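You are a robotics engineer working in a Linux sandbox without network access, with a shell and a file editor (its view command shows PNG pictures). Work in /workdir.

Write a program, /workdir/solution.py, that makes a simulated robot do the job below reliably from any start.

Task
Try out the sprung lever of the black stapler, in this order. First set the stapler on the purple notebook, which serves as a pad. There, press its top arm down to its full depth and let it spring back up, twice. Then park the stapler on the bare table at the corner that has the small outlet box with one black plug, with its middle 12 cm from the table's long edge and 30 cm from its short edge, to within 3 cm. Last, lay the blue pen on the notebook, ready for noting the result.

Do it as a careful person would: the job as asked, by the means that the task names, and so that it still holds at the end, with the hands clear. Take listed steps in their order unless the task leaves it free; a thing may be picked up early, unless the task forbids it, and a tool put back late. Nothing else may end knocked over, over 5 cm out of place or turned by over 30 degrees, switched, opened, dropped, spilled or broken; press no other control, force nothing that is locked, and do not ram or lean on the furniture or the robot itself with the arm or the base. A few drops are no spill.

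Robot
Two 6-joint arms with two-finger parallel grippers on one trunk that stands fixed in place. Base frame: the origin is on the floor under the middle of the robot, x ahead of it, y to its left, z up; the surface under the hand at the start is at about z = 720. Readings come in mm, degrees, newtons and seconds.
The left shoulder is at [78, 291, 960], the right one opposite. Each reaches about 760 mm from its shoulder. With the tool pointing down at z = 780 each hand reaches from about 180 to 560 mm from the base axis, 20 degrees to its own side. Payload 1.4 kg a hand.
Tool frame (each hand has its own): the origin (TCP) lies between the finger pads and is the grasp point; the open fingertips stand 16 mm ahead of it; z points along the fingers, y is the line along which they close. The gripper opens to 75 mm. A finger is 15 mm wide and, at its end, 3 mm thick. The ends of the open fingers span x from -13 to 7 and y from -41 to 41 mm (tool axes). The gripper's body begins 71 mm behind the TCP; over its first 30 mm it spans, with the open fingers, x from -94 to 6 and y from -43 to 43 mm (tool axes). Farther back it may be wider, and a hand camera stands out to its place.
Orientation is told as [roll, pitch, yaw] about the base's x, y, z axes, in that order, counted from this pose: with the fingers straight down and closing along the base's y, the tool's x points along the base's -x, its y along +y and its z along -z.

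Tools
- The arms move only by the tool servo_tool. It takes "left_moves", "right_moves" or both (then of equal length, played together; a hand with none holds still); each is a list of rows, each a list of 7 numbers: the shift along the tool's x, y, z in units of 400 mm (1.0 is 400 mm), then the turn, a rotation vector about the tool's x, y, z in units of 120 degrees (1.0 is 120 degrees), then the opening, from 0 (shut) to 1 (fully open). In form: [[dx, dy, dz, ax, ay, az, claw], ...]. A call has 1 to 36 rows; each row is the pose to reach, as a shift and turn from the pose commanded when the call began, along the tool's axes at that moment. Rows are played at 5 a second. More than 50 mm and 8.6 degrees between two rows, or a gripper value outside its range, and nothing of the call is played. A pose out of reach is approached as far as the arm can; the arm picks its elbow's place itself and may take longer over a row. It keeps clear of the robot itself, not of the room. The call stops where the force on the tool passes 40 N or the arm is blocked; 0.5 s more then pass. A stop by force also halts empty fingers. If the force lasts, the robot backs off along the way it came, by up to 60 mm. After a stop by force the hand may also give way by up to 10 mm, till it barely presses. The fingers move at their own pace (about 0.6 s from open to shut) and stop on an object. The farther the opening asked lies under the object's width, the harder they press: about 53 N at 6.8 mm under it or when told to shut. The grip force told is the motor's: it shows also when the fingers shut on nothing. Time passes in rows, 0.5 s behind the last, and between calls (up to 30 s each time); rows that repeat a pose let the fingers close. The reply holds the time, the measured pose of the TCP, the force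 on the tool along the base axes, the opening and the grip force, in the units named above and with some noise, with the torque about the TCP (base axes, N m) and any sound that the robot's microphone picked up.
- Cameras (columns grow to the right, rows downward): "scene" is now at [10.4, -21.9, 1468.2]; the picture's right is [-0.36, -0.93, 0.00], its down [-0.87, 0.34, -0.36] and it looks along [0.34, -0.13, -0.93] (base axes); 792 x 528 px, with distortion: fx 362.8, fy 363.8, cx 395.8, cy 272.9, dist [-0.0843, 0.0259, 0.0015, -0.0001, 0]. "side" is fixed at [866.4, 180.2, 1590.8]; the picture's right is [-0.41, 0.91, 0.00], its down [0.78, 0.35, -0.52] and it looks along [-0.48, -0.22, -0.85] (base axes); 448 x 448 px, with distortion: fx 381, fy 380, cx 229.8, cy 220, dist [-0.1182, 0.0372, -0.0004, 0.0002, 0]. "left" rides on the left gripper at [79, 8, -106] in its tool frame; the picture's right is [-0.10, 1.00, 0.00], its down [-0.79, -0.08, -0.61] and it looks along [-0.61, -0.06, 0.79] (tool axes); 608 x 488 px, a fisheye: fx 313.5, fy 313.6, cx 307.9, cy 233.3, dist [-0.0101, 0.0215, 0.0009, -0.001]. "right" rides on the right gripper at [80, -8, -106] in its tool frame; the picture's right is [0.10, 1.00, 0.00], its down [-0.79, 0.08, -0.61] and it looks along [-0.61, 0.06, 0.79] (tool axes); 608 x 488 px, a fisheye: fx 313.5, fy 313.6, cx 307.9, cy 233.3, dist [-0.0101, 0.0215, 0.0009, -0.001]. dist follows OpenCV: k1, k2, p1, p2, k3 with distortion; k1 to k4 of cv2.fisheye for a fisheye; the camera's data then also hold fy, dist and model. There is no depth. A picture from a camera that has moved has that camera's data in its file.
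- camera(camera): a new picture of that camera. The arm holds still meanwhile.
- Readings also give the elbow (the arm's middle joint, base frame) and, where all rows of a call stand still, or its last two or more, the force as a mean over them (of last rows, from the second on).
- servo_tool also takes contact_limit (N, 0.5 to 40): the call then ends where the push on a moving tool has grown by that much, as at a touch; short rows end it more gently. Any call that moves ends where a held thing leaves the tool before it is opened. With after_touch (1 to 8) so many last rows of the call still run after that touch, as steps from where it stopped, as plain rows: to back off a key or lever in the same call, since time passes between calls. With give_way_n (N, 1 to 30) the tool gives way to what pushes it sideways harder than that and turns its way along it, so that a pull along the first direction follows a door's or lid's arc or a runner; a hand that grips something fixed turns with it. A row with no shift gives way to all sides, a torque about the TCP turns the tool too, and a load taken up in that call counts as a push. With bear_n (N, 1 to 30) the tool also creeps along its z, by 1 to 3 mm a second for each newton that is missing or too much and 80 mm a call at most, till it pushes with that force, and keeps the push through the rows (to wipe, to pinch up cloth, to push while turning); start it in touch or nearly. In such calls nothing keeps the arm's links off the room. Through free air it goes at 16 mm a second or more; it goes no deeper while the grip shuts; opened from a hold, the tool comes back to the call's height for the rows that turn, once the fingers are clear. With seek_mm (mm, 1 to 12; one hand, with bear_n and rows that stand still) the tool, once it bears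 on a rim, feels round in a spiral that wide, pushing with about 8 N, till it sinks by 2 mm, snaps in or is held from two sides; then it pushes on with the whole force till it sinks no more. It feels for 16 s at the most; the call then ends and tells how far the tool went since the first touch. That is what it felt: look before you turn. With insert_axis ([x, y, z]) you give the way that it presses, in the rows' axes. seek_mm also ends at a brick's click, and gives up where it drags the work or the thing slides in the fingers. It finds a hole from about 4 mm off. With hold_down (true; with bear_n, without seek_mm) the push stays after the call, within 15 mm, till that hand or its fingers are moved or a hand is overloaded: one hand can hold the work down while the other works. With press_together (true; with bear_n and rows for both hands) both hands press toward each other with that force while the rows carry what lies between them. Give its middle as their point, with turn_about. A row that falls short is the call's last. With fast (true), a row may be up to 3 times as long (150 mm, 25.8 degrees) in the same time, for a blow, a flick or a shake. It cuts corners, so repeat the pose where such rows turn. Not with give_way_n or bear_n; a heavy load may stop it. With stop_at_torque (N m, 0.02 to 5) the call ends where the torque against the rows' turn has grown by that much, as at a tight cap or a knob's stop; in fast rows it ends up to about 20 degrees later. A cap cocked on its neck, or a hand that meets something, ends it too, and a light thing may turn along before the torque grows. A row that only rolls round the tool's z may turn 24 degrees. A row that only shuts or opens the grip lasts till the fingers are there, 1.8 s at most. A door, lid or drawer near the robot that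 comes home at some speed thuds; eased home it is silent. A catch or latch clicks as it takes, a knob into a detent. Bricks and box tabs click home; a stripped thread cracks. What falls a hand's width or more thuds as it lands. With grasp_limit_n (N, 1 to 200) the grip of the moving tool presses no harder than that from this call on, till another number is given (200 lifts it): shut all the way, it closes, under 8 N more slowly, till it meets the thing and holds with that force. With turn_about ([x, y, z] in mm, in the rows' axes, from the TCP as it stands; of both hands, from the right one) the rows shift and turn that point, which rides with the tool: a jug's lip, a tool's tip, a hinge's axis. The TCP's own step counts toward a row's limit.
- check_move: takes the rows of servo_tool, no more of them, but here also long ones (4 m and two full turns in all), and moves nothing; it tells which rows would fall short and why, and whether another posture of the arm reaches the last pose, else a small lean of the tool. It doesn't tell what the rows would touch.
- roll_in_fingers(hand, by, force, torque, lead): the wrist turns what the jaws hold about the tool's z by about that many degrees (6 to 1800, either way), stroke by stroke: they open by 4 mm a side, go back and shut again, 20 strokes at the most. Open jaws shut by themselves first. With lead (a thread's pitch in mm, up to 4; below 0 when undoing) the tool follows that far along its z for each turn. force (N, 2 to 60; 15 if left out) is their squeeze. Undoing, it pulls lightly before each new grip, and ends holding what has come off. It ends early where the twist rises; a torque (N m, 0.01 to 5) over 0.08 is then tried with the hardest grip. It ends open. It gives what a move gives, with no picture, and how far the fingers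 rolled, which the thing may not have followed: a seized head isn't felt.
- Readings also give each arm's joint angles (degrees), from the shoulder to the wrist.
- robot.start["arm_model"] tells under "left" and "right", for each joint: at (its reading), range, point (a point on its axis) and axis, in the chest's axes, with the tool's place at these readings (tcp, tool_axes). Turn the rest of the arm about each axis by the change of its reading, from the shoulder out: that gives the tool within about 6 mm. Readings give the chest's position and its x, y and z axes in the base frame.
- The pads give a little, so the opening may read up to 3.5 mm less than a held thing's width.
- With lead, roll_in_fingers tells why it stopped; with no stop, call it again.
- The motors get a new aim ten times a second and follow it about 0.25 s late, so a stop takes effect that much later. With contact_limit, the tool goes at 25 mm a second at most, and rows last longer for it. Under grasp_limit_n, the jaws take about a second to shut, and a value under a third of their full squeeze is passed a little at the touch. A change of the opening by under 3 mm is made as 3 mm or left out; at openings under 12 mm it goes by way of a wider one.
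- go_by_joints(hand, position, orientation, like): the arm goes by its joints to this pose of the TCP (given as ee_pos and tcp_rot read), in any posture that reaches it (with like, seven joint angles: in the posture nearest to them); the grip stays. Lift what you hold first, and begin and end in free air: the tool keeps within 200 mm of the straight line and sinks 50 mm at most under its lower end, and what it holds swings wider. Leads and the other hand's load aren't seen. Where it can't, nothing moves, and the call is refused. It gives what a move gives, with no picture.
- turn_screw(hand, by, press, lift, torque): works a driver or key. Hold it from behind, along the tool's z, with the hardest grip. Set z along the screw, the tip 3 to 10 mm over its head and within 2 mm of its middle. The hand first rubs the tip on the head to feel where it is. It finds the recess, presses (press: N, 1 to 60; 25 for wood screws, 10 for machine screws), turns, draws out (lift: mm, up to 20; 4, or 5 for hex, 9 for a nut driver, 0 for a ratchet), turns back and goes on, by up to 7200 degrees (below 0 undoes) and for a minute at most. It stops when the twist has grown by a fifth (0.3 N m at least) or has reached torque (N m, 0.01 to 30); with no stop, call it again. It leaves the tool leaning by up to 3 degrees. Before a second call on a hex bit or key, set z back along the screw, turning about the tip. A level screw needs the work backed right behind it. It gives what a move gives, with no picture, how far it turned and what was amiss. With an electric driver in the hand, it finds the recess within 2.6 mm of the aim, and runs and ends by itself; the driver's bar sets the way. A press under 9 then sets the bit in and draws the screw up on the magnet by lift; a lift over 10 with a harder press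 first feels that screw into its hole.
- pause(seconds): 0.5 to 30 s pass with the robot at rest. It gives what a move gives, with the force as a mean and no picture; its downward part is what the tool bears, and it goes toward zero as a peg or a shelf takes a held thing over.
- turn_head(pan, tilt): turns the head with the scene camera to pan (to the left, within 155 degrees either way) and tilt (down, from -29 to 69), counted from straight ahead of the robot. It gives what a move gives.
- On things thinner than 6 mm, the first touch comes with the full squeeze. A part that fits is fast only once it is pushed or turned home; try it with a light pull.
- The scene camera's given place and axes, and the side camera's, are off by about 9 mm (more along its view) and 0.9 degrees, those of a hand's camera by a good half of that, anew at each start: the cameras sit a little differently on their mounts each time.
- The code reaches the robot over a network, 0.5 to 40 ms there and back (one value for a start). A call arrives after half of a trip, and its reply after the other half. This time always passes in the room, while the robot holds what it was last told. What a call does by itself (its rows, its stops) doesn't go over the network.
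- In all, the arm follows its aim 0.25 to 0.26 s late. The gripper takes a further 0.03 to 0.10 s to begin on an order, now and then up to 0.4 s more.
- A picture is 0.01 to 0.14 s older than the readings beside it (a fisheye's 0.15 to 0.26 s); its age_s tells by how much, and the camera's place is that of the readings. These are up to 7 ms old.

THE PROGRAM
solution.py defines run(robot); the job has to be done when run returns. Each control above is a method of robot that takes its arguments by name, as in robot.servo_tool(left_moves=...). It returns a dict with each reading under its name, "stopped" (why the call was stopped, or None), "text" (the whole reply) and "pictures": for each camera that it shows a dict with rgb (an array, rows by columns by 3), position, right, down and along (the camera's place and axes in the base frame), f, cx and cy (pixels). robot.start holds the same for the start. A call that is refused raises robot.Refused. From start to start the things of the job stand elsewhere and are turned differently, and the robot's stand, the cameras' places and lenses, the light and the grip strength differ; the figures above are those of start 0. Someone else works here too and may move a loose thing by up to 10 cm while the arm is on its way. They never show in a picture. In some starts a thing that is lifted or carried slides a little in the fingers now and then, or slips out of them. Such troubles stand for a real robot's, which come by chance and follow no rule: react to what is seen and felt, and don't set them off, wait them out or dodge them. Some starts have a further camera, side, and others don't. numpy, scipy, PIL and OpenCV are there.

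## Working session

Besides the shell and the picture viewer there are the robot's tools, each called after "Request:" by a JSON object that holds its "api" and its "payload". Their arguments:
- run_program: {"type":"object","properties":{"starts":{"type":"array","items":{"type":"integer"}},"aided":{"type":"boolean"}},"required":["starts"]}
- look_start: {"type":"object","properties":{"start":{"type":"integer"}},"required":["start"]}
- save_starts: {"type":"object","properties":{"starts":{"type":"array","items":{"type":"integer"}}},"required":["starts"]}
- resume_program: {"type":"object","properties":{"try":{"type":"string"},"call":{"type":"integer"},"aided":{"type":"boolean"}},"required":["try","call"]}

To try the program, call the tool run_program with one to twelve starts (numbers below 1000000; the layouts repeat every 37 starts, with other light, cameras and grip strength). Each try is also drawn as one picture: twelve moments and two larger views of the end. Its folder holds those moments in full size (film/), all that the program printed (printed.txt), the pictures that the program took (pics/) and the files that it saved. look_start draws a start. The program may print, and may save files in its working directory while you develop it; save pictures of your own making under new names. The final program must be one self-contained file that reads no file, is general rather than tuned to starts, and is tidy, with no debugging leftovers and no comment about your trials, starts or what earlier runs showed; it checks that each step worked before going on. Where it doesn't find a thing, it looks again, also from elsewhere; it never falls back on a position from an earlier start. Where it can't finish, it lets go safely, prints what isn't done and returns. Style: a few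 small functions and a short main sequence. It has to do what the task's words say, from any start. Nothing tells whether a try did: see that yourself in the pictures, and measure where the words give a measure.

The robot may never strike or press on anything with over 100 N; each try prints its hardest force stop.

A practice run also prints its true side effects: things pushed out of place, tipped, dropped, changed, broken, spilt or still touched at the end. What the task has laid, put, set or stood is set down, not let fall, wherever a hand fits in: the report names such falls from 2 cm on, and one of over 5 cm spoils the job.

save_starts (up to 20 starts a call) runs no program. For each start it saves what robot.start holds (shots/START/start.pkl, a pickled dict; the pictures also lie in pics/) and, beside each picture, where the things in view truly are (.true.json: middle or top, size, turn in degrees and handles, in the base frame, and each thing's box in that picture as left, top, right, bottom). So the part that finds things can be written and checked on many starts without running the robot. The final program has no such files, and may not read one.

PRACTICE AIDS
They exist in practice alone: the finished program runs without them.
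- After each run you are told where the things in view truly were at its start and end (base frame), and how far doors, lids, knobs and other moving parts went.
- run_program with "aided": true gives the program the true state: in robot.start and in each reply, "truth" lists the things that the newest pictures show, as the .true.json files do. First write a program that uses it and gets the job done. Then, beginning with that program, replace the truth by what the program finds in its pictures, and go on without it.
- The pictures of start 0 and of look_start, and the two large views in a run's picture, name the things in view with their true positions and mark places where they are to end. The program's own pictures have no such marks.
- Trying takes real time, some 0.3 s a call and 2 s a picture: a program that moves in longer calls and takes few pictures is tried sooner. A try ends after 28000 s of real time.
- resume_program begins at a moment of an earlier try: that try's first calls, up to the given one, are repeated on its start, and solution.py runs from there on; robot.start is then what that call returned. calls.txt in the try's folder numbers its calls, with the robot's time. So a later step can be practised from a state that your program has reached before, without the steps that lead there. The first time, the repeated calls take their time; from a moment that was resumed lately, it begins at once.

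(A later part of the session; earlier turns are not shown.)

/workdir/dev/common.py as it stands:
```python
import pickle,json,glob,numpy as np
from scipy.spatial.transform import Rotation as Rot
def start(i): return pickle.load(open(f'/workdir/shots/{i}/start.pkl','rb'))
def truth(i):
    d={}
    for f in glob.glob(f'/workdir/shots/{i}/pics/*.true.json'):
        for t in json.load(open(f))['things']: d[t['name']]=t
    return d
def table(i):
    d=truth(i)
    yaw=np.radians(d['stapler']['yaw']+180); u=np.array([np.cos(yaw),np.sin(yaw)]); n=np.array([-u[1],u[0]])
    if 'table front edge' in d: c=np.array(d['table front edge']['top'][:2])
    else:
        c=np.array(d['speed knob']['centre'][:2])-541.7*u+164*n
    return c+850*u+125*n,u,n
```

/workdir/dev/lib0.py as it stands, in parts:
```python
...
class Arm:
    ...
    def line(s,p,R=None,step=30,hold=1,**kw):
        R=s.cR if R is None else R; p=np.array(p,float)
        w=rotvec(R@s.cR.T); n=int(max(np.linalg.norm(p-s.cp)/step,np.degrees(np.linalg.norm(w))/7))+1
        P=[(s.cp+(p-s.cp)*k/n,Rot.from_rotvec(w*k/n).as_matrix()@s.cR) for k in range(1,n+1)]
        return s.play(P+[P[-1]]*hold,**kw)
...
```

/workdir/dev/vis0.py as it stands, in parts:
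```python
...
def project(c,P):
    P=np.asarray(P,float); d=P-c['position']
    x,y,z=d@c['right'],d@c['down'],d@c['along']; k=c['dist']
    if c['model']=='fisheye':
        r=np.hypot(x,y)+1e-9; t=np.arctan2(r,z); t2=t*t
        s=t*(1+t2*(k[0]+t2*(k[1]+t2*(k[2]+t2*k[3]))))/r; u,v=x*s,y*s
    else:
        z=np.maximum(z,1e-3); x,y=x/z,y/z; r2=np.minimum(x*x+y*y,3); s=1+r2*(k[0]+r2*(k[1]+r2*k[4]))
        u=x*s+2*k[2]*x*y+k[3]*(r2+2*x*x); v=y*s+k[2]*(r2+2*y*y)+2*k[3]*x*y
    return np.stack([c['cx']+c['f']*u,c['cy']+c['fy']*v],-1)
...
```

Request:
{"api": "run_program", "payload": {"starts": [17], "aided": true}}

```text
start 17: the program ran to its end; ended at 35 s after 51 calls; force stops 0; side effects: none; picture: runs/008_start17/film.png
truly, at the start (base frame, mm): stapler middle [471.0, -3.0, 736.0], turned -135.0 degrees; notebook middle [298.0, -173.0, 726.0], turned -46.0 degrees; stapler arm middle [470.0, -4.0, 761.0], turned to -0.0 degrees (shut 0.0, open 9.0); table front edge top [95.0, -392.0, 720.0], turned -135.0 degrees; pen middle [569.0, 151.0, 725.0], turned -22.0 degrees; printed wheel middle [509.0, -229.0, 760.0], turned to 0.0 degrees (shut 0.0, open 360.0); test probe middle [420.0, -293.0, 726.0], turned -135.0 degrees; motor test rig middle [560.0, -178.0, 751.0], turned -135.0 degrees; speed knob middle [595.0, -125.0, 752.0], turned to 0.0 degrees (shut 0.0, open 270.0); direction switch middle [611.0, -151.0, 756.0], turned to -0.0 degrees (shut -25.0, open 25.0); USB plug middle [601.0, -244.0, 752.0], turned -141.0 degrees
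truly, at the end (base frame, mm): stapler middle [525.0, -76.0, 736.0], turned -105.0 degrees; notebook middle [298.0, -173.0, 726.0], turned -46.0 degrees; stapler arm middle [525.0, -77.0, 761.0], turned to -0.0 degrees (shut 0.0, open 9.0); table front edge top [95.0, -392.0, 720.0], turned -135.0 degrees; pen middle [569.0, 151.0, 725.0], turned -22.0 degrees; test probe middle [420.0, -293.0, 726.0], turned -135.0 degrees; printed wheel middle [509.0, -229.0, 760.0], turned to 0.0 degrees (shut 0.0, open 360.0); USB cable middle [519.0, -347.0, 735.0]; red meter lead middle [371.0, -463.0, 726.0]; long link middle [302.0, -472.0, 728.0], turned -127.0 degrees; USB plug middle [601.0, -244.0, 752.0], turned -141.0 degrees; motor test rig middle [560.0, -178.0, 751.0], turned -135.0 degrees; multimeter middle [576.0, -426.0, 741.0], turned -131.0 degrees; wire connector middle [672.0, -361.0, 881.0], turned -147.0 degrees; red supply wire middle [640.0, -386.0, 770.0]; black meter lead middle [622.0, -212.0, 732.0]
truly, parts that move: stapler arm turns from 0 (shut) to 9 (open) degrees: -0 at the start, -0 to -0 on the way, -0 at the end; printed wheel turns from 0 (shut) to 360 (open) degrees: 0 at the start, 0 to 0 on the way, 0 at the end; speed knob turns from 0 (shut) to 270 (open) degrees: 0 at the start, 0 to 0 on the way, 0 at the end; direction switch turns from -25 (shut) to 25 (open) degrees: -0 at the start, -0 to -0 on the way, -0 at the end; space bar slides from 0 (shut) to 2 (open) mm: -0 at the start, -0 to -0 on the way, -0 at the end; enter key slides from 0 (shut) to 2 (open) mm: -0 at the start, -0 to -0 on the way, -0 at the end; laptop lid turns from 0 (shut) to 130 (open) degrees: 112.1 at the start, 112.1 to 112.1 on the way, 112.1 at the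 end; meter dial turns from 0 (shut) to 270 (open) degrees: 0 at the start, 0 to 0 on the way, 0 at the end
```

```bash
cd /workdir; cat runs/008_start17/printed.txt | head; cd dev; python3 - <<'E'
from common import *; from vis0 import *
V=pickle.load(open('../runs/008_start17/views.pkl','rb'))
ims=[V[k]['rgb'] for k in ['side_left','side2_left','pen_left','shut_left','other_right','other2_right']]
ims=[cv2.rotate(i,cv2.ROTATE_180) for i in ims]
cv2.imwrite('/tmp/m.png',np.vstack([np.hstack(ims[:3]),np.hstack(ims[3:])])[:,:,::-1])
E
```

```text
(no output)
```

View /tmp/m.png

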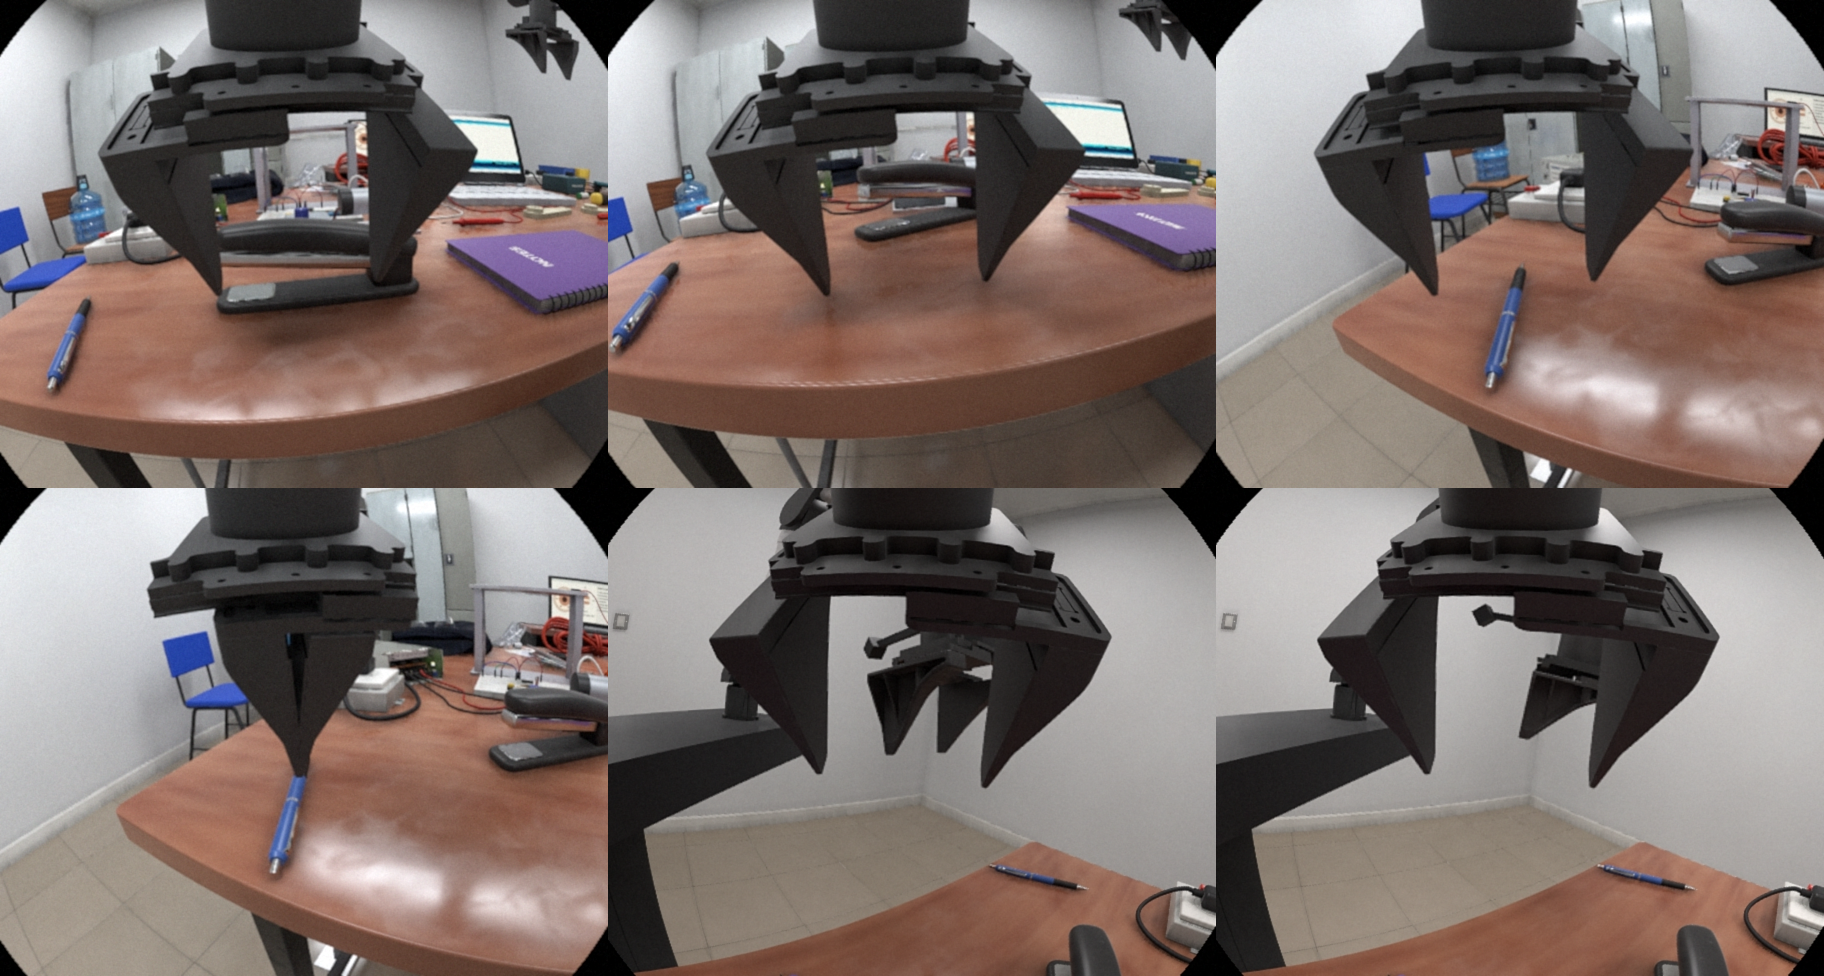

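```bash
cd /workdir/dev; python3 - <<'E'
from common import *; from vis0 import *
V=pickle.load(open('../runs/008_start17/views.pkl','rb'))
c=V['side_left']; print(c['position'],c['tool'])
a=np.array([.7071,.7071,0]); n=np.array([-.7071,.7071,0]); S=5
U,Z=np.meshgrid(np.arange(100,-100,-1/S),np.arange(800,700,-1/S))
P=np.array([471,-3,0])+n*15+U[...,None]*a+Z[...,None]*[0,0,1]
uv=project(c,P).astype(np.float32); im=cv2.remap(c['rgb'],uv[...,0],uv[...,1],cv2.INTER_CUBIC)
im=(255*(im/255.)**.6).astype(np.uint8)
for u in range(-100,100,10): cv2.line(im,((100-u)*S,0),((100-u)*S,500),(0,255,0) if u%50==0 else (90,160,90),1); cv2.putText(im,str(u),((100-u)*S,12),0,.4,(255,255,0))
for z in range(700,800,10): cv2.line(im,(0,(800-z)*S),(1000,(800-z)*S),(90,160,90),1); cv2.putText(im,str(z),(0,(800-z)*S),0,.4,(255,255,0))
c=V['pen_left']; a=np.array([np.cos(np.radians(-22)),np.sin(np.radians(-22)),0]); n=np.array([-a[1],a[0],0])
U,W=np.meshgrid(np.arange(-100,100,1/S),np.arange(30,-30,-1/S))
uv=project(c,np.array([569,151,725])+U[...,None]*a+W[...,None]*n).astype(np.float32); p=cv2.remap(c['rgb'],uv[...,0],uv[...,1],cv2.INTER_CUBIC)
for u in range(-100,100,10): cv2.putText(p,'|'+str(u),((100+u)*S,12),0,.4,(255,255,0))
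# finger outline
c=V['other_right']; p0,R,g=c['tool']; f=cv2.resize(c['rgb'],(1000,803)); f=(255*(f/255.)**.6).astype(np.uint8)
for x in range(0,608,50): cv2.putText(f,'|'+str(x),(int(x*1000/608),12),0,.4,(255,255,0))
for y in range(0,488,50): cv2.putText(f,'_'+str(y),(0,int(y*1000/608)),0,.4,(255,255,0))
for pt in [(7,37.5,16),(-13,37.5,16),(7,-37.5,16),(-13,-37.5,16),(0,0,0),(6,43,-71),(6,-43,-71),(5,66,-55),(5,-66,-55),(-70,37.5,-55),(-70,-37.5,-55)]:
    uv=project(c,p0+R@np.array(pt))*1000/608; cv2.circle(f,tuple(int(v) for v in uv),3,(255,0,0),-1); cv2.putText(f,str(pt),tuple(int(v) for v in uv),0,.35,(0,255,0))
cv2.imwrite('/tmp/m.png',np.hstack([np.vstack([im,p]),f[:800]])[:,:,::-1])
E
```

```text
[335.9 141.2 819.9] (array([424. ,  44.5, 795.6]), array([[-0.52224291,  0.70419683,  0.48100849],
       [ 0.52042311,  0.71000014, -0.47440445],
       [-0.67559021,  0.00257358, -0.73727285]]), 75.1)
```

View /tmp/m.png

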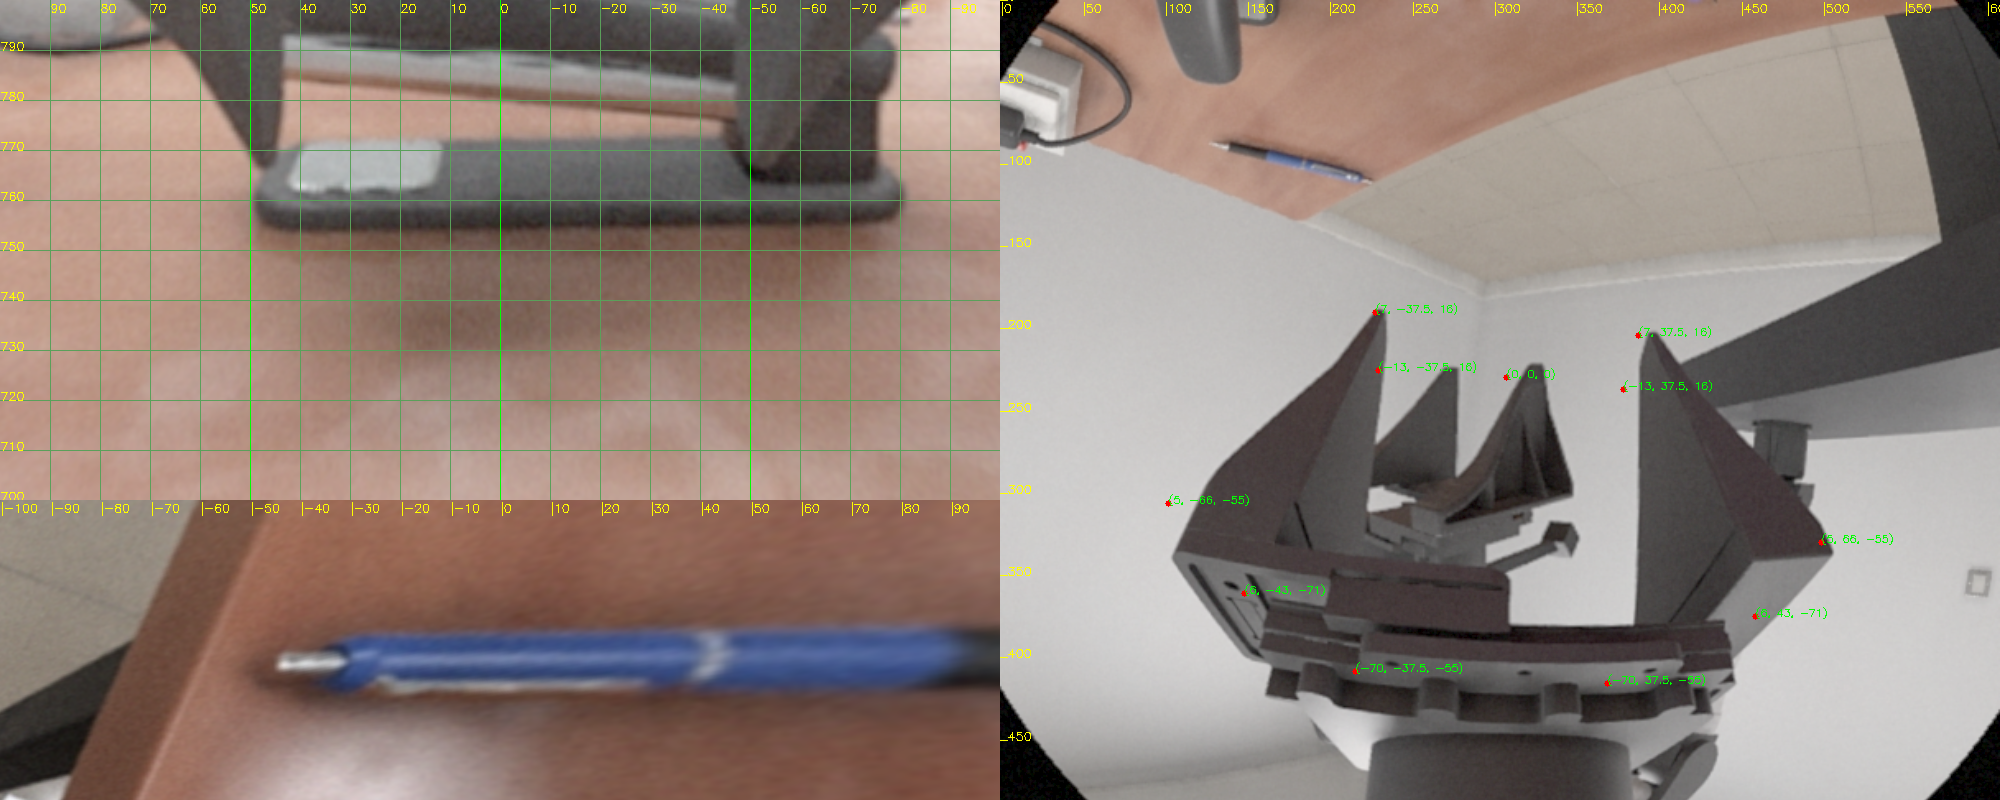

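```bash
cd /workdir/dev; cat > p0_head.py <<'E'
"""Try out the stapler on the notebook, park it at the table's corner, lay the pen on the notebook.

Lengths are in mm, angles in degrees, forces in N; places are in the robot's base frame.
"""
from itertools import product
from typing import NamedTuple

import cv2
import numpy as np
from scipy.spatial.transform import Rotation

TABLE = 720.0
UP = np.array([0.0, 0.0, 1.0])
SIZE = {"stapler": (150, 38, 56), "notebook": (210, 155, 13), "pen": (142, 10, 10)}
PARK_FROM_LONG_EDGE, PARK_FROM_SHORT_EDGE = 120, 300


class Trouble(Exception):
    """A step did not work out."""


class Place(NamedTuple):
    """Middle of a thing's underside, and the heading of its long axis."""
    at: np.ndarray
    yaw: float


def heading(yaw):
    a = np.radians(yaw)
    return np.stack([np.cos(a), np.sin(a), 0 * a], -1)


def wrap(angle, period=360):
    return (angle + period / 2) % period - period / 2


def apart(a, b):
    return float(np.linalg.norm((a - b)[:2]))


def in_frame(place, points):
    """Points as (along, across, up) of a place."""
    return (points - place.at) @ np.array([heading(place.yaw), heading(place.yaw + 90), UP]).T


E
cat > p1_arm.py <<'E'
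# ---------------------------------------------------------------- arms

JOINTS = [0, 1, 3, 4, 5, 6]
FRICTION = np.array([0.25, 0.75, 0.35, 0.25, 0.3, 0.25])   # how far a joint trails its aim
ASIDE = np.array([-45.0, 10, 88, 70, 90, 0])               # posture clear of the head's view
BENT_ELBOW = 24
DOWN = np.diag([-1.0, 1, -1])
FULL_OPENING = 75


def attitude(yaw, pitch, roll=0):
    """Tool axes: closing across `yaw`, fingers leaning along it by pitch and about it by roll."""
    angles = np.stack(np.broadcast_arrays(yaw, roll, -np.asarray(pitch)), -1)
    return Rotation.from_euler("ZXY", angles, degrees=True).as_matrix() @ DOWN


def turn_between(a, b):
    """Rotation vector (base axes, radians) that takes axes a to axes b."""
    return Rotation.from_matrix(b @ np.swapaxes(a, -1, -2)).as_rotvec()


class Arm:
    """One arm: its kinematics, its last readings and moves that are corrected by them."""

    def __init__(self, robot, name):
        self.robot, self.name = robot, name
        model, chest = robot.start["arm_model"][name], np.array(robot.start["chest position"])
        self.zero, self.limits, points, axes = (
            np.array(model[key], float)[JOINTS] for key in ("at", "range", "point", "axis"))
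        self.limits[2, 0] = BENT_ELBOW
        self.points, self.axes = points + chest, axes / np.linalg.norm(axes, axis=1)[:, None]
        self.tcp = model["tcp"] + chest
        self.tool = Rotation.from_matrix(np.transpose(model["tool_axes"])).as_matrix()
        self.lead, self.opening, self.holding = np.zeros(6), FULL_OPENING, False
        self.read(robot.start)

    def read(self, reply):
        self.p, self.gap = np.array(reply[self.name + "_ee_pos"]), reply[self.name + "_finger_gap"]
        self.R = Rotation.from_euler("xyz", reply[self.name + "_tcp_rot"], degrees=True).as_matrix() @ DOWN
        self.push = reply[self.name + "_force"][2]
        joints = np.array(reply[self.name + "_joint angles"])[JOINTS]
        q, ok = self.inverse(self.p[None], self.R[None], joints, steps=3)
        self.q = q[0] if ok[0] else joints

    def forward(self, q):
        """TCP places, tool axes and Jacobians (per radian) for rows of joint angles."""
        R, shift = np.tile(np.eye(3), (len(q), 1, 1)), np.zeros((len(q), 3))
        axes, points = [], []
        for axis, point, angle in zip(self.axes, self.points, np.radians(q - self.zero).T):
            axes.append(R @ axis)
            points.append(R @ point + shift)
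            R = R @ Rotation.from_rotvec(angle[:, None] * axis).as_matrix()
            shift = points[-1] - R @ point
        p, axes = R @ self.tcp + shift, np.stack(axes, 1)
        jacobian = np.concatenate([np.cross(axes, p[:, None] - np.stack(points, 1)), 200 * axes], 2)
        return p, R @ self.tool, np.swapaxes(jacobian, 1, 2)

    def inverse(self, p, R, seed=(20, 40, 90, 20, 90, 0), steps=16):
        """Joint angles for rows of poses, and which of them are in reach."""
        q = np.broadcast_to(np.array(seed, float), (len(p), 6))
        for _ in range(steps):
            now_p, now_R, J = self.forward(q)
            miss = np.concatenate([p - now_p, 200 * turn_between(now_R, R)], 1)
            Jt = np.swapaxes(J, 1, 2)
            change = np.degrees(np.linalg.solve(Jt @ J + 20 * np.eye(6), Jt @ miss[..., None])[..., 0])
            change /= np.maximum(1, np.abs(change).max(1, keepdims=True) / 25)
            q = np.clip(q + change, *self.limits.T)
        return q, np.linalg.norm(miss, axis=1) < 1.5

    def play(self, path, pace):
        """Follow joint postures at `pace` mm a row, aiming ahead of each joint by its friction."""
        aims = [self.q + self.lead]
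        for before, q in zip([self.q, *path], path):
            self.lead = np.clip(self.lead + 3 * (q - before), -FRICTION, FRICTION)
            aims.append(q + self.lead)
        p, R, _ = self.forward(np.array(aims))
        lengths = np.maximum(np.linalg.norm(np.diff(p, axis=0), axis=1) / pace,
                             np.linalg.norm(turn_between(R[:-1], R[1:]), axis=1) / 0.11)
        marks = np.r_[0, np.cumsum(lengths + 1e-6)]
        ticks = np.linspace(0, marks[-1], int(marks[-1]) + 2)
        p, R, _ = self.forward(np.transpose([np.interp(ticks, marks, a) for a in np.transpose(aims)]))
        for i in range(0, len(p) - 1, 34):
            shifts = (p[i + 1:i + 35] - p[i]) @ R[i] / 400
            turns = Rotation.from_matrix(R[i].T @ R[i + 1:i + 35]).as_rotvec(degrees=True) / 120
            rows = np.c_[shifts, turns, np.full(len(shifts), self.opening / FULL_OPENING)].tolist()
            self.send(rows + rows[-1:] * 2)

    def send(self, rows):
        reply = self.robot.servo_tool(**{self.name + "_moves": rows})
        self.read(reply)
        if self.holding and self.gap < 3:
            self.holding = False
            raise Trouble("it slipped out of the fingers")
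        if reply["stopped"]:
            self.lead = np.zeros(6)
            raise Trouble(f"the {self.name} arm was stopped: {reply['stopped']}")

    def swing(self, *postures):
        """Go through postures by the joints, in free air."""
        self.play(np.concatenate([np.linspace(a, b, 21)[1:] for a, b in zip([self.q, *postures], postures)]), 40)

    def glide(self, p, R, pace=20):
        """One straight move of the TCP."""
        share = np.linspace(0, 1, int(np.linalg.norm(p - self.p) / 15) + 3)[1:, None]
        turns = Rotation.from_rotvec(share * turn_between(self.R, R)).as_matrix()
        self.play(self.inverse(self.p + share * (p - self.p), turns @ self.R, self.q)[0], pace)

    def move(self, p, R, within=2.5, pace=20):
        """Go straight to a pose and correct until the readings agree with it."""
        for _ in range(5):
            self.glide(p, R, pace)
            if np.linalg.norm(p - self.p) < within:
                break
        if np.linalg.norm(p - self.p) > within + 12:
            raise Trouble(f"the {self.name} hand did not get where it was sent")

    def rise(self, height):
        self.move(self.p + height * UP, self.R, within=6)

    def fingers(self, opening):
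        self.opening = opening
        self.send([[0, 0, 0, 0, 0, 0, opening / FULL_OPENING]] * 5)

    def sink(self, p, R, force, give, step=2.5):
        """Feel the way down to p. True if something bears `force`, or holds the hand up by `give` mm."""
        free, held_up, strained = [], 0.0, False
        for _ in range(60):
            if self.p[2] < p[2] + 0.7:
                return False
            aim = max(p[2], self.p[2] - step)
            self.glide(np.r_[p[:2], aim], R, pace=10)
            held_up = max(0.0, held_up + self.p[2] - aim - 0.3)
            free = free[:2] + [self.push]
            load = self.push - min(np.mean(free[:-1] or free), 2.0)
            if held_up > give or load > 1.8 * force or (strained and load > force):
                return True
            strained = load > force
        return True


E
cat > p2_plan.py <<'E'
# ---------------------------------------------------------------- planning

OPENING = {"stapler": 60, "pen": 40}
GRIP_HEIGHT = {"stapler": 36, "pen": 17}     # of the TCP over what the thing lies on
ROBOT_PLATE = (Place(np.array([30.0, 0, 815]), 0.0), (260, 820, 80))
TABLE_TOP = (Place(np.array([0.0, 0, TABLE - 100]), 0.0), (4000, 4000, 100))


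class Grip(NamedTuple):
    """How a hand meets a thing: its turn from the thing's heading, its lean, and where along it."""
    turn: float
    pitch: float
    roll: float
    along: float


def hand_pose(place, grip, height):
    """TCP place and tool axes for a grip (or for arrays of grips or of places)."""
    p = place.at + np.asarray(grip.along)[..., None] * heading(place.yaw) + height * UP
    R = attitude(place.yaw + grip.turn, grip.pitch, grip.roll)
    return np.broadcast_to(p, R.shape[:-1]), R


def lookout(p, R):
    """Where the hand's camera sees the whole of a thing that is to be gripped at p."""
    back = np.cross(UP, R[..., 1])
    return p + 70 * UP + 65 * back / np.linalg.norm(back, axis=-1, keepdims=True)


def hand_balls(opening):
    """Balls (x, y, z, radius in tool axes) that cover the camera, wrist, body and fingers."""
    balls = [(80, 0, -110, 19), (40, 0, -110, 10), (-44, 0, -130, 35), (-44, 0, -175, 40), (-44, 0, -240, 45)]
    for s in (-1, 1):
        y = opening / 2
        balls += [(-5, 32 * s, -85, 15), (-82, 32 * s, -85, 15), (-6, (y + 16) * s, -52, 13),
                  (-55, (y + 12) * s, -55, 14), (-8, (y + 7) * s, -22, 9), (-3, (y + 2) * s, 6, 5)]
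    return np.array(balls, float)


def clearance(points, radii, boxes):
    """Least distance from each row of balls to the boxes."""
    gaps = []
    for place, size in boxes:
        outside = np.abs(in_frame(place, points) - [0, 0, size[2] / 2]) - np.array(size) / 2
        gaps.append((np.linalg.norm(np.maximum(outside, 0), axis=-1) - radii).min(-1))
    return np.min(gaps, 0)


def strain(arm, p, R, boxes, opening):
    """Cost of poses: high near a joint's end or an obstacle, infinite beyond."""
    q, ok = arm.inverse(p, R)
    slack = np.minimum(q - arm.limits[:, 0], arm.limits[:, 1] - q)
    balls = hand_balls(opening)
    points = p[:, None] + balls[:, :3] @ np.swapaxes(R, 1, 2)
    room = clearance(points, balls[:, 3], [ROBOT_PLATE, *boxes])
    above = clearance(points[:, :5], balls[:5, 3], [TABLE_TOP])
    cost = 6 * np.exp(-slack / 12).sum(1) + 8 * np.exp(-room / 8) + 4 * np.exp(-above / 12)
    return np.where(ok & (slack.min(1) > 3) & (room > 0) & (above > 0), cost, np.inf)


def grip_choices(name):
    """Grips worth trying on a thing, and how much worse each is than the ideal one."""
    if name == "stapler":
        skews, rolls, alongs = (0, -10, 10, -20, 20), (0, -8, 8), (-30, -18, -5, 8)
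    else:
        skews, rolls, alongs = (0, -12, 12, -24, 24, -36, 36), (0, -8, 8, -16, 16, -24, 24), (-36, -18, 0, 18, 36)
    side, skew, pitch, roll, along = np.array(
        list(product((0, 180), skews, (10, 18, 25, 31, 36, 41, 46), rolls, alongs)), float).T
    cost = (skew / 16) ** 2 + (roll / 9) ** 2 + ((pitch - 22) / 16) ** 2 + (along / 24) ** 2
    if name == "stapler":
        cost += np.abs(skew) / 4 + np.abs(roll) / 2 + side / 360
    return Grip(side + skew, pitch, roll, along), cost


def carried(grip):
    """The grip once the shutting fingers have squared the thing up."""
    return grip._replace(turn=180 * np.round(grip.turn / 180), roll=0.0)


def route(start, end, lift):
    """Places of a thing on its way, `lift` over the table."""
    share = np.linspace(0, 1, int(apart(start.at, end.at) / 30) + 3)
    at = start.at + share[:, None] * (end.at - start.at)
    at[:, 2] = TABLE + lift
    return Place(at, start.yaw + share * wrap(end.yaw - start.yaw))


def outline(name, place, inset=0):
    """Points round a thing's underside (for one place or for arrays of them)."""
    length, width = SIZE[name][0] / 2 - inset, SIZE[name][1] / 2 - inset
    local = np.array(list(product(np.linspace(-length, length, 7), (-width, width))))
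    axes = np.stack([heading(place.yaw), heading(place.yaw + 90)], -2)
    return place.at[..., None, :] + local @ axes


def least_lift(arm, name, start, end, grip, boxes):
    """The lowest height at which the thing and the hand pass everything, or None."""
    for lift in (30, 50, 80, 110):
        way = route(start, end, lift)
        if clearance(outline(name, way), 0, [TABLE_TOP, *boxes]).min() > 14:
            poses = hand_pose(way, grip._replace(roll=np.linspace(grip.roll, 0, len(way.yaw))), GRIP_HEIGHT[name])
            if np.isfinite(strain(arm, *poses, boxes, SIZE[name][1])).all():
                return lift
    return None


class Plan(NamedTuple):
    arm: Arm
    grip: Grip
    end: Place
    lift: float


def plan_transfer(arms, name, start, spots, spot_cost, boxes):
    """The easiest hand, grip and spot with which to take a thing from `start` to one of `spots`."""
    grips, grip_cost = grip_choices(name)
    options = []
    for arm in arms:
        p, R = hand_pose(start, grips, GRIP_HEIGHT[name])
        cost = grip_cost + strain(arm, p, R, boxes, OPENING[name])
        landings = {}
        for i in np.argsort(cost)[:250]:
            grip = Grip(*(field[i] for field in grips))
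            if np.isfinite(cost[i]) and carried(grip) not in landings:
                landing = spot_cost + strain(arm, *hand_pose(spots, carried(grip), GRIP_HEIGHT[name]),
                                             boxes, OPENING[name])
                landing += np.abs(wrap(spots.yaw - start.yaw)) / 90
                landings[carried(grip)] = landing
                options += [(cost[i] + landing[k], arm, grip, k) for k in np.argsort(landing)[:3]]
    for cost, arm, grip, k in sorted(options, key=lambda option: option[0])[:40]:
        end = Place(spots.at[k], spots.yaw[k])
        squared = Place(start.at, start.yaw + grip.turn - carried(grip).turn)
        lift = np.isfinite(cost) and least_lift(arm, name, squared, end, carried(grip)._replace(roll=grip.roll), boxes)
        if lift:
            return Plan(arm, grip, end, lift)
    return None


def spots_round(middle, offsets):
    """Places at every heading, at `middle` and at these distances from it; and those distances."""
    shifts = np.array([d * heading(a) for d in offsets for a in np.arange(0, 360, 45 if d else 360)])
    yaws = np.arange(-180.0, 180, 12)
    shifts = np.repeat(shifts, len(yaws), 0)
    return Place(middle + shifts, np.resize(yaws, len(shifts))), np.linalg.norm(shifts, axis=1)


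def overhang(name, spots, corner):
    """How far a thing at these spots stays inside the table's two edges (negative: beyond)."""
    return -np.minimum(*np.moveaxis(table_coordinates(corner, outline(name, spots)), -1, 0)).min(-1)


def table_coordinates(corner, points):
    """Distances of points from the short and from the long edge."""
    return (points - corner.at) @ np.array([corner.along, corner.inward]).T


class Corner(NamedTuple):
    """The table's corner, with the directions along its long edge and into the table."""
    at: np.ndarray
    along: np.ndarray
    inward: np.ndarray

    def parking(self):
        return self.at + PARK_FROM_SHORT_EDGE * self.along + PARK_FROM_LONG_EDGE * self.inward


def only_finite(spots, cost, most=70):
    best = [k for k in np.argsort(cost)[:most] if np.isfinite(cost[k])]
    return Place(spots.at[best], spots.yaw[best]), cost[best]


def spots_on_notebook(name, notebook, corner):
    """Places well on the notebook and over the table, and their costs."""
    spots, off = spots_round(notebook.at + SIZE["notebook"][2] * UP, (0, 22))
    local = np.abs(in_frame(notebook, outline(name, spots)))[..., :2]
    margin = (np.array(SIZE["notebook"][:2]) / 2 - local).min((1, 2))
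    cost = off / 20 + 3 * np.exp(-margin / 10) + 3 * np.exp(overhang(name, spots, corner) / 15)
    return only_finite(spots, np.where(margin > -12, cost, np.inf), 150)


def spots_at(name, middle, corner, boxes, offsets=(0,)):
    """Places on the bare table at or near `middle`, clear of the boxes, and their costs."""
    spots, off = spots_round(middle, offsets)
    room = clearance(outline(name, spots), 0, boxes)
    askew = np.abs(heading(spots.yaw) @ corner.inward)
    cost = off / 4 + askew + 6 * np.exp(-room / 25) + 3 * np.exp(overhang(name, spots, corner) / 15)
    return only_finite(spots, np.where(room > 8, cost, np.inf), 150)


E
cat > t_plan.py <<'E'
import sys,time,types
from common import start,truth,table
exec(open('p0_head.py').read()+open('p1_arm.py').read()+open('p2_plan.py').read())
np.set_printoptions(precision=0,suppress=True,linewidth=160)
def world(i):
    d=truth(i);C,u,n=table(i)
    W={k:Place(np.array([*d[k]['centre'][:2],720.]),d[k]['yaw']+o) for k,o in (('stapler',180),('notebook',90),('pen',0))}
    return W,Corner(np.r_[C,720],-np.r_[u,0],-np.r_[n,0])
def show(p,W,name):
    if p is None: return 'NONE'
    q=p.arm.inverse(*[a[None] for a in hand_pose(W[name],p.grip,GRIP_HEIGHT[name])])[0][0]
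    return f"{p.arm.name[0]} {np.array(p.grip)} e{q[2]:.0f} y{p.end.yaw:.0f} l{p.lift}"
if __name__=='__main__':
  for i in range(27):
    rb=types.SimpleNamespace(start=start(i)); arms=[Arm(rb,'left'),Arm(rb,'right')]
    W,co=world(i); t=time.time()
    bx=lambda n:[(W[k],SIZE[k]) for k in W if k!=n]
    a=plan_transfer(arms,'stapler',W['stapler'],*spots_on_notebook('stapler',W['notebook'],co),bx('stapler')); s=show(a,W,'stapler')
    if a: W['stapler']=a.end
    b=plan_transfer(arms,'stapler',W['stapler'],*spots_at('stapler',co.parking(),co,bx('stapler'),(0,10)),bx('stapler')); s+=' | '+show(b,W,'stapler')
    if b: W['stapler']=b.end
    c=plan_transfer(arms,'pen',W['pen'],*spots_on_notebook('pen',W['notebook'],co),bx('pen')); s+=' | '+show(c,W,'pen')
    print(i,s,f'{time.time()-t:.1f}s')
E
python3 t_plan.py
```

```text
0 r [  0.  41.   0. -18.] e48 y60 l30 | r [ 0. 36.  0. -5.] e151 y36 l30 | l [180.  41.   0.  18.] e41 y72 l80 2.6s
1 r [ 0. 18.  0. -5.] e64 y48 l30 | r [ 0. 25.  0. -5.] e154 y48 l30 | l [  0.  36.  -8. -18.] e48 y-108 l80 2.9s
2 r [ 0. 18.  0.  8.] e75 y48 l30 | r [ 0. 18.  0. -5.] e151 y48 l30 | l [180.  36.   0.  18.] e74 y132 l80 1.7s
3 r [ 0. 36.  0. -5.] e52 y84 l30 | l [180.  25.   0.   8.] e87 y168 l30 | l [168.  31.   0.   0.] e59 y168 l80 2.0s
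4 r [ 0. 25.  0.  8.] e59 y48 l30 | r [ 0. 25.  0. -5.] e154 y48 l30 | l [  0.  36.   8. -18.] e54 y-108 l80 1.8s
5 r [ 0. 18.  0.  8.] e67 y60 l30 | r [ 0. 18.  0.  8.] e154 y48 l30 | l [ 0. 36.  0.  0.] e64 y-84 l80 2.4s
6 l [180.  18.   0.  -5.] e129 y60 l30 | l [180.  18.   0.  -5.] e100 y108 l30 | l [ 0. 25.  0.  0.] e133 y12 l80 2.3s
7 r [ 0. 25.  0. -5.] e62 y48 l30 | r [ 0. 25.  0. -5.] e150 y48 l30 | l [180.  41.   0.  18.] e56 y108 l80 2.5s
8 r [ 0. 25.  0.  8.] e67 y-48 l30 | l [ 0. 25.  0.  8.] e69 y-48 l30 | l [-12.  36.  -8.   0.] e55 y-48 l80 3.1s
9 r [ 0. 31.  0. -5.] e63 y48 l30 | r [ 0. 36.  0. -5.] e143 y48 l30 | l [ 0. 25.  0.  0.] e86 y12 l80 2.6s
10 r [ 0. 25.  0.  8.] e64 y48 l30 | r [ 0. 25.  0. -5.] e152 y48 l30 | l [180.  31.   0.   0.] e79 y144 l80 3.1s
11 r [ 0. 18.  0. -5.] e70 y24 l30 | r [ 0. 25.  0. -5.] e152 y36 l30 | l [180.  46.   0.  36.] e37 y132 l80 1.9s
12 r [ 0. 18.  0. -5.] e95 y-36 l30 | r [ 0. 25.  0. -5.] e145 y-24 l30 | l [ 0. 36.  0.  0.] e78 y-60 l80 3.8s
13 r [ 0. 25.  0. -5.] e63 y-48 l30 | r [ 0. 25.  0. -5.] e148 y36 l30 | l [  0.  41.   0. -18.] e50 y-48 l80 2.4s
14 r [ 0. 25.  0. -5.] e79 y48 l30 | r [ 0. 25.  0. -5.] e144 y48 l30 | l [180.  31.   0.   0.] e74 y84 l80 2.5s
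15 r [ 0. 25.  0. -5.] e81 y48 l30 | l [180.  25.   0.   8.] e70 y132 l30 | l [-12.  41.  -8.  18.] e49 y12 l80 3.5s
16 r [ 0. 25.  0. -5.] e77 y96 l30 | l [180.  25.   0.   8.] e81 y132 l30 | l [168.  31.   0.   0.] e64 y132 l80 4.7s
17 r [ 0. 18.  0. -5.] e72 y48 l30 | r [ 0. 18.  0. -5.] e143 y48 l30 | l [ 0. 31.  0.  0.] e83 y-96 l80 3.2s
18 r [ 0. 25.  0. -5.] e68 y48 l30 | r [ 0. 25.  0. -5.] e143 y48 l30 | l [192.  36.   8.   0.] e42 y96 l80 3.3s
19 r [ 0. 18.  0.  8.] e79 y-60 l30 | r [ 0. 25.  0.  8.] e156 y0 l30 | l [12. 36.  8.  0.] e64 y-72 l80 3.3s
20 r [  0.  41.   0. -18.] e51 y48 l30 | r [ 0. 36.  0. -5.] e138 y48 l30 | l [ 0. 36.  0.  0.] e59 y24 l80 2.3s
21 r [ 0. 36.  0. -5.] e51 y-36 l30 | l [ 0. 25.  0. -5.] e78 y-36 l30 | l [ 0. 31.  0.  0.] e59 y-24 l80 1.8s
22 r [ 0. 25.  0. -5.] e75 y48 l30 | r [ 0. 31.  0. -5.] e140 y48 l30 | l [ 12.  36.   8. -18.] e51 y-96 l80 2.7s
23 r [ 0. 25.  0. -5.] e56 y96 l30 | r [ 0. 25.  0. -5.] e142 y48 l30 | l [24. 36. 24.  0.] e37 y-96 l80 3.5s
24 r [  0.  41.   0. -18.] e46 y84 l30 | r [ 0. 31.  0. -5.] e139 y48 l30 | l [ 0. 36.  0.  0.] e51 y-60 l80 2.4s
25 r [ 0. 31.  0. -5.] e66 y36 l30 | r [ 0. 36.  0. -5.] e152 y36 l30 | l [168.  41.  -8.  18.] e48 y156 l80 3.4s
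26 r [ 0. 18.  0.  8.] e83 y60 l30 | l [180.  25.   0.   8.] e62 y120 l30 | l [168.  31.   0.   0.] e71 y72 l80 3.5s
```

```bash
cd /workdir/dev; cat > p4_task.py <<'E'
# ---------------------------------------------------------------- the job

PRESS_AHEAD, PRESS_TRAVEL, PRESS_FORCE = 38, 15, 17
PITCH_OF_TIP = np.array([7.0, 0, 16])      # the fingertip's leading corner, in tool axes


def tip_drop(R):
    """How far the fingertips reach under the TCP."""
    return -min(R[2] @ PITCH_OF_TIP, R[2] @ [-8, 0, 16])


def boxes_but(scene, name, shift=0):
    return [(Place(place.at + shift, place.yaw), SIZE[other]) for other, place in scene.items() if other != name]


def reach_out(arm, p, R, opening):
    """From aside to a pose near the table, coming down from above."""
    high, ok = arm.inverse((p + 60 * UP)[None], R[None])
    if not ok[0]:
        raise Trouble("no way to the thing")
    arm.opening = opening
    arm.swing(np.r_[high[0, 0], ASIDE[1:]], high[0])
    arm.move(p, R, within=6)


def withdraw(arm):
    """Lift the hand clear of the things and swing it aside."""
    if np.abs(arm.q - ASIDE).max() < 5:
        return
    if arm.p[2] < TABLE + 130:
        arm.glide(arm.p + 60 * UP, arm.R)
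        arm.glide(np.r_[lookout(arm.p, arm.R)[:2], TABLE + 180], arm.R, pace=30)
    arm.opening = FULL_OPENING
    arm.swing(np.r_[arm.q[0], ASIDE[1:]], ASIDE)


def look_closely(eyes, arm, name, expected, shift, turn):
    """Where the hand's camera sees the thing; trouble if that is not about where it was."""
    seen = eyes.from_hand(arm, name, expected)
    if seen is None or apart(seen.at, expected.at) > shift or abs(wrap(seen.yaw - expected.yaw, 180)) > turn:
        raise Trouble(f"the {name} is no longer where it was")
    return seen


def pick_up(eyes, arm, name, place, grip):
    """Home in on the thing and grip it. Returns its place as the hand found it."""
    reach_out(arm, lookout(*hand_pose(place, grip, GRIP_HEIGHT[name])), hand_pose(place, grip, 0)[1], FULL_OPENING)
    place = look_closely(eyes, arm, name, place, 50, 15)
    p, R = hand_pose(place, grip, SIZE[name][2] + 32)
    arm.move(p, R)
    place = look_closely(eyes, arm, name, place, 25, 8)
    arm.opening = OPENING[name]
    arm.move(*hand_pose(place, grip, SIZE[name][2] + 30))
    p, R = hand_pose(place, grip, GRIP_HEIGHT[name])
    if name == "pen":
        arm.sink(p - 14 * UP, R, force=5, give=7)
    elif arm.sink(p, R, force=7, give=14, step=7):
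        raise Trouble("the fingers came down on something")
    eyes.from_hand(arm, name, place)
    arm.fingers(0)
    if abs(arm.gap - SIZE[name][1] + 2) > 5:
        arm.fingers(OPENING[name])
        raise Trouble(f"the fingers did not close on the {name}")
    arm.holding = True
    return place


def carry(arm, name, start, end, grip, lift, height):
    """Take the held thing along its route, a short leg at a time."""
    p, R = hand_pose(route(start, end, lift), grip, height)
    arm.move(np.r_[arm.p[:2], p[0, 2]], arm.R, within=5, pace=10)
    for k in range(2, len(p) - 1, 2):
        arm.glide(p[k], R[k])
    arm.move(p[-1], R[-1], within=4)


def put_down(arm, name, end, grip, height):
    """Lower the thing till it rests, without leaning on it, and let go."""
    p, R = hand_pose(end, grip, height)
    arm.move(p + 14 * UP, R, pace=10)
    arm.sink(p - (2 if name == "stapler" else 10) * UP, R, force=3.5, give=8 if name == "stapler" else 5, step=2)
    arm.holding = False
    arm.fingers(OPENING[name] if name == "stapler" else 28)


def transfer(eyes, arms, name, scene, spots):
    """Take a thing to one of the spots."""
    plan = plan_transfer(arms, name, scene[name], *spots, boxes_but(scene, name))
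    if plan is None:
        raise Trouble(f"no way found to move the {name}")
    arm, grip = plan.arm, carried(plan.grip)
    start = pick_up(eyes, arm, name, scene[name], plan.grip)
    height = arm.p[2] - start.at[2]
    end = Place(plan.end.at + (start.at - scene[name].at) * [1, 1, 0], plan.end.yaw)
    carry(arm, name, Place(start.at, start.yaw + plan.grip.turn - grip.turn), end, grip, plan.lift, height)
    eyes.from_hand(arm, name, end)
    eyes.notebook_moved(scene["notebook"])
    put_down(arm, name, end, grip, height)


def press_once(eyes, arms, scene):
    """Press the stapler's arm to its stop and let it rise again."""
    place = scene["stapler"]
    grips = Grip(*np.array(list(product((0, 180, -30, 30, 150, 210), (10, 18, 25, 32, 40), [0], [PRESS_AHEAD])), float).T)
    awkward = ((grips.pitch - 18) / 12) ** 2 + np.abs(wrap(grips.turn, 180)) / 10 + np.abs(wrap(grips.turn)) / 180
    p, R = hand_pose(place, grips, SIZE["stapler"][2])
    costs = [awkward + strain(arm, p, R, [], 0) + strain(arm, lookout(p - 20 * UP, R), R, [], FULL_OPENING) for arm in arms]
    hand, k = np.unravel_index(np.argmin(costs), np.shape(costs))
    if not np.isfinite(costs[hand][k]):
        raise Trouble("the stapler's arm is out of reach")
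    arm, grip = arms[hand], Grip(*(field[k] for field in grips))
    reach_out(arm, lookout(*hand_pose(place, grip._replace(along=10), GRIP_HEIGHT["stapler"])), R[k], FULL_OPENING)
    place = look_closely(eyes, arm, "stapler", place, 50, 15)
    top = SIZE["stapler"][2] + tip_drop(R[k])
    arm.move(*hand_pose(place, grip._replace(along=10), top + 14))
    place = look_closely(eyes, arm, "stapler", place, 25, 8)
    arm.opening = 0
    arm.move(*hand_pose(place, grip, top + 12), within=2)
    stop, R = hand_pose(place, grip, top - PRESS_TRAVEL)
    firm = arm.sink(stop - 14 * UP, R, force=PRESS_FORCE, give=70, step=3)
    eyes.from_hand(arm, "stapler", place)
    depth_missed = arm.p[2] - stop[2]
    arm.move(stop + 32 * UP, R, within=5, pace=8)
    if not firm or depth_missed > 9:
        raise Trouble("the press did not reach the arm's stop")


def run(robot):
    arms = [Arm(robot, "left"), Arm(robot, "right")]
    eyes = Eyes(robot)

    def survey():
        for arm in arms:
            withdraw(arm)
        return eyes.survey()

    def attempt(step):
        for _ in range(3):
            try:
                return step(*survey())
            except Trouble as trouble:
                print("TROUBLE", trouble)

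    attempt(lambda scene, corner: transfer(eyes, arms, "stapler", scene, spots_on_notebook("stapler", scene["notebook"], corner)))
    attempt(lambda scene, corner: press_once(eyes, arms, scene))
    attempt(lambda scene, corner: press_once(eyes, arms, scene))
    attempt(lambda scene, corner: transfer(eyes, arms, "stapler", scene, spots_at("stapler", corner.parking(), corner, boxes_but(scene, "stapler"), (0, 10))))
    attempt(lambda scene, corner: transfer(eyes, arms, "pen", scene, spots_on_notebook("pen", scene["notebook"], corner)))
    survey()
E
cat > aided_eyes.py <<'E'
import pickle
np.set_printoptions(precision=1,suppress=True,linewidth=160)
LOG=open('log.txt','w'); PICS=[]; KNOWN={}
def log(*a): print(*a,file=LOG,flush=True)
def note(r):
    t=r.get('truth')
    for x in ((t['things'] if isinstance(t,dict) else t) or []) if t else []: KNOWN[x['name']]=x
def true_place(n):
    x=KNOWN[n]; return Place(np.array([*x['centre'][:2],x['centre'][2]-{'stapler':16,'notebook':6,'pen':5}[n]],float),x['yaw']+{'stapler':180,'notebook':90,'pen':0}[n])
def keep(kind,r,cam,**kw):
    note(r); PICS.append(dict(kind=kind,cam=r['pictures'][cam],known={k:v for k,v in KNOWN.items() if k in ('stapler','stapler arm','pen','notebook','table front edge','speed knob')},**kw))
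    log('PIC',len(PICS)-1,kind,*[(KNOWN[n]['centre'],KNOWN[n]['yaw'],KNOWN[n]['tilt']) for n in ('stapler','notebook','pen') if n in KNOWN],KNOWN.get('stapler arm',{}).get('now'))
    pickle.dump(PICS[-1],open(f'pic{len(PICS)-1:02d}.pkl','wb'))
class Eyes:
    def __init__(s,robot):
        s.robot=robot; note(robot.start); robot.turn_head(pan=0,tilt=58); s.corner=None
    def survey(s):
        keep('survey',s.robot.camera(camera='scene'),'scene')
        if s.corner is None:
            y=KNOWN['motor test rig']['yaw']+180; u=heading(y); n=heading(y+90)
            C=np.array([*KNOWN['motor test rig']['centre'][:2],720])+369.5*u+301.4*n; s.corner=Corner(C,-u,-n)
        return {n:true_place(n) for n in SIZE},s.corner
    def from_hand(s,arm,name,exp):
        keep('hand '+name,s.robot.camera(camera=arm.name),arm.name,p=arm.p,R=arm.R,gap=arm.gap,arm=arm.name,q=arm.q,exp=tuple(exp),holding=arm.holding)
        return true_place(name)
    def notebook_moved(s,nb): keep('carrying',s.robot.camera(camera='scene'),'scene')
_send=Arm.send
def send(s,rows):
    import sys
    who=[f.f_code.co_name for f in (sys._getframe(k) for k in range(1,5))]
    try: _send(s,rows)
    finally: log(' ',s.name[0],'/'.join(w for w in who if w not in('play','glide')),len(rows),s.p,'Fz',s.push,'gap',s.gap)
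Arm.send=send
E
cat p0_head.py p1_arm.py p2_plan.py aided_eyes.py p4_task.py > ../solution.py
```

```text
(no output)
```

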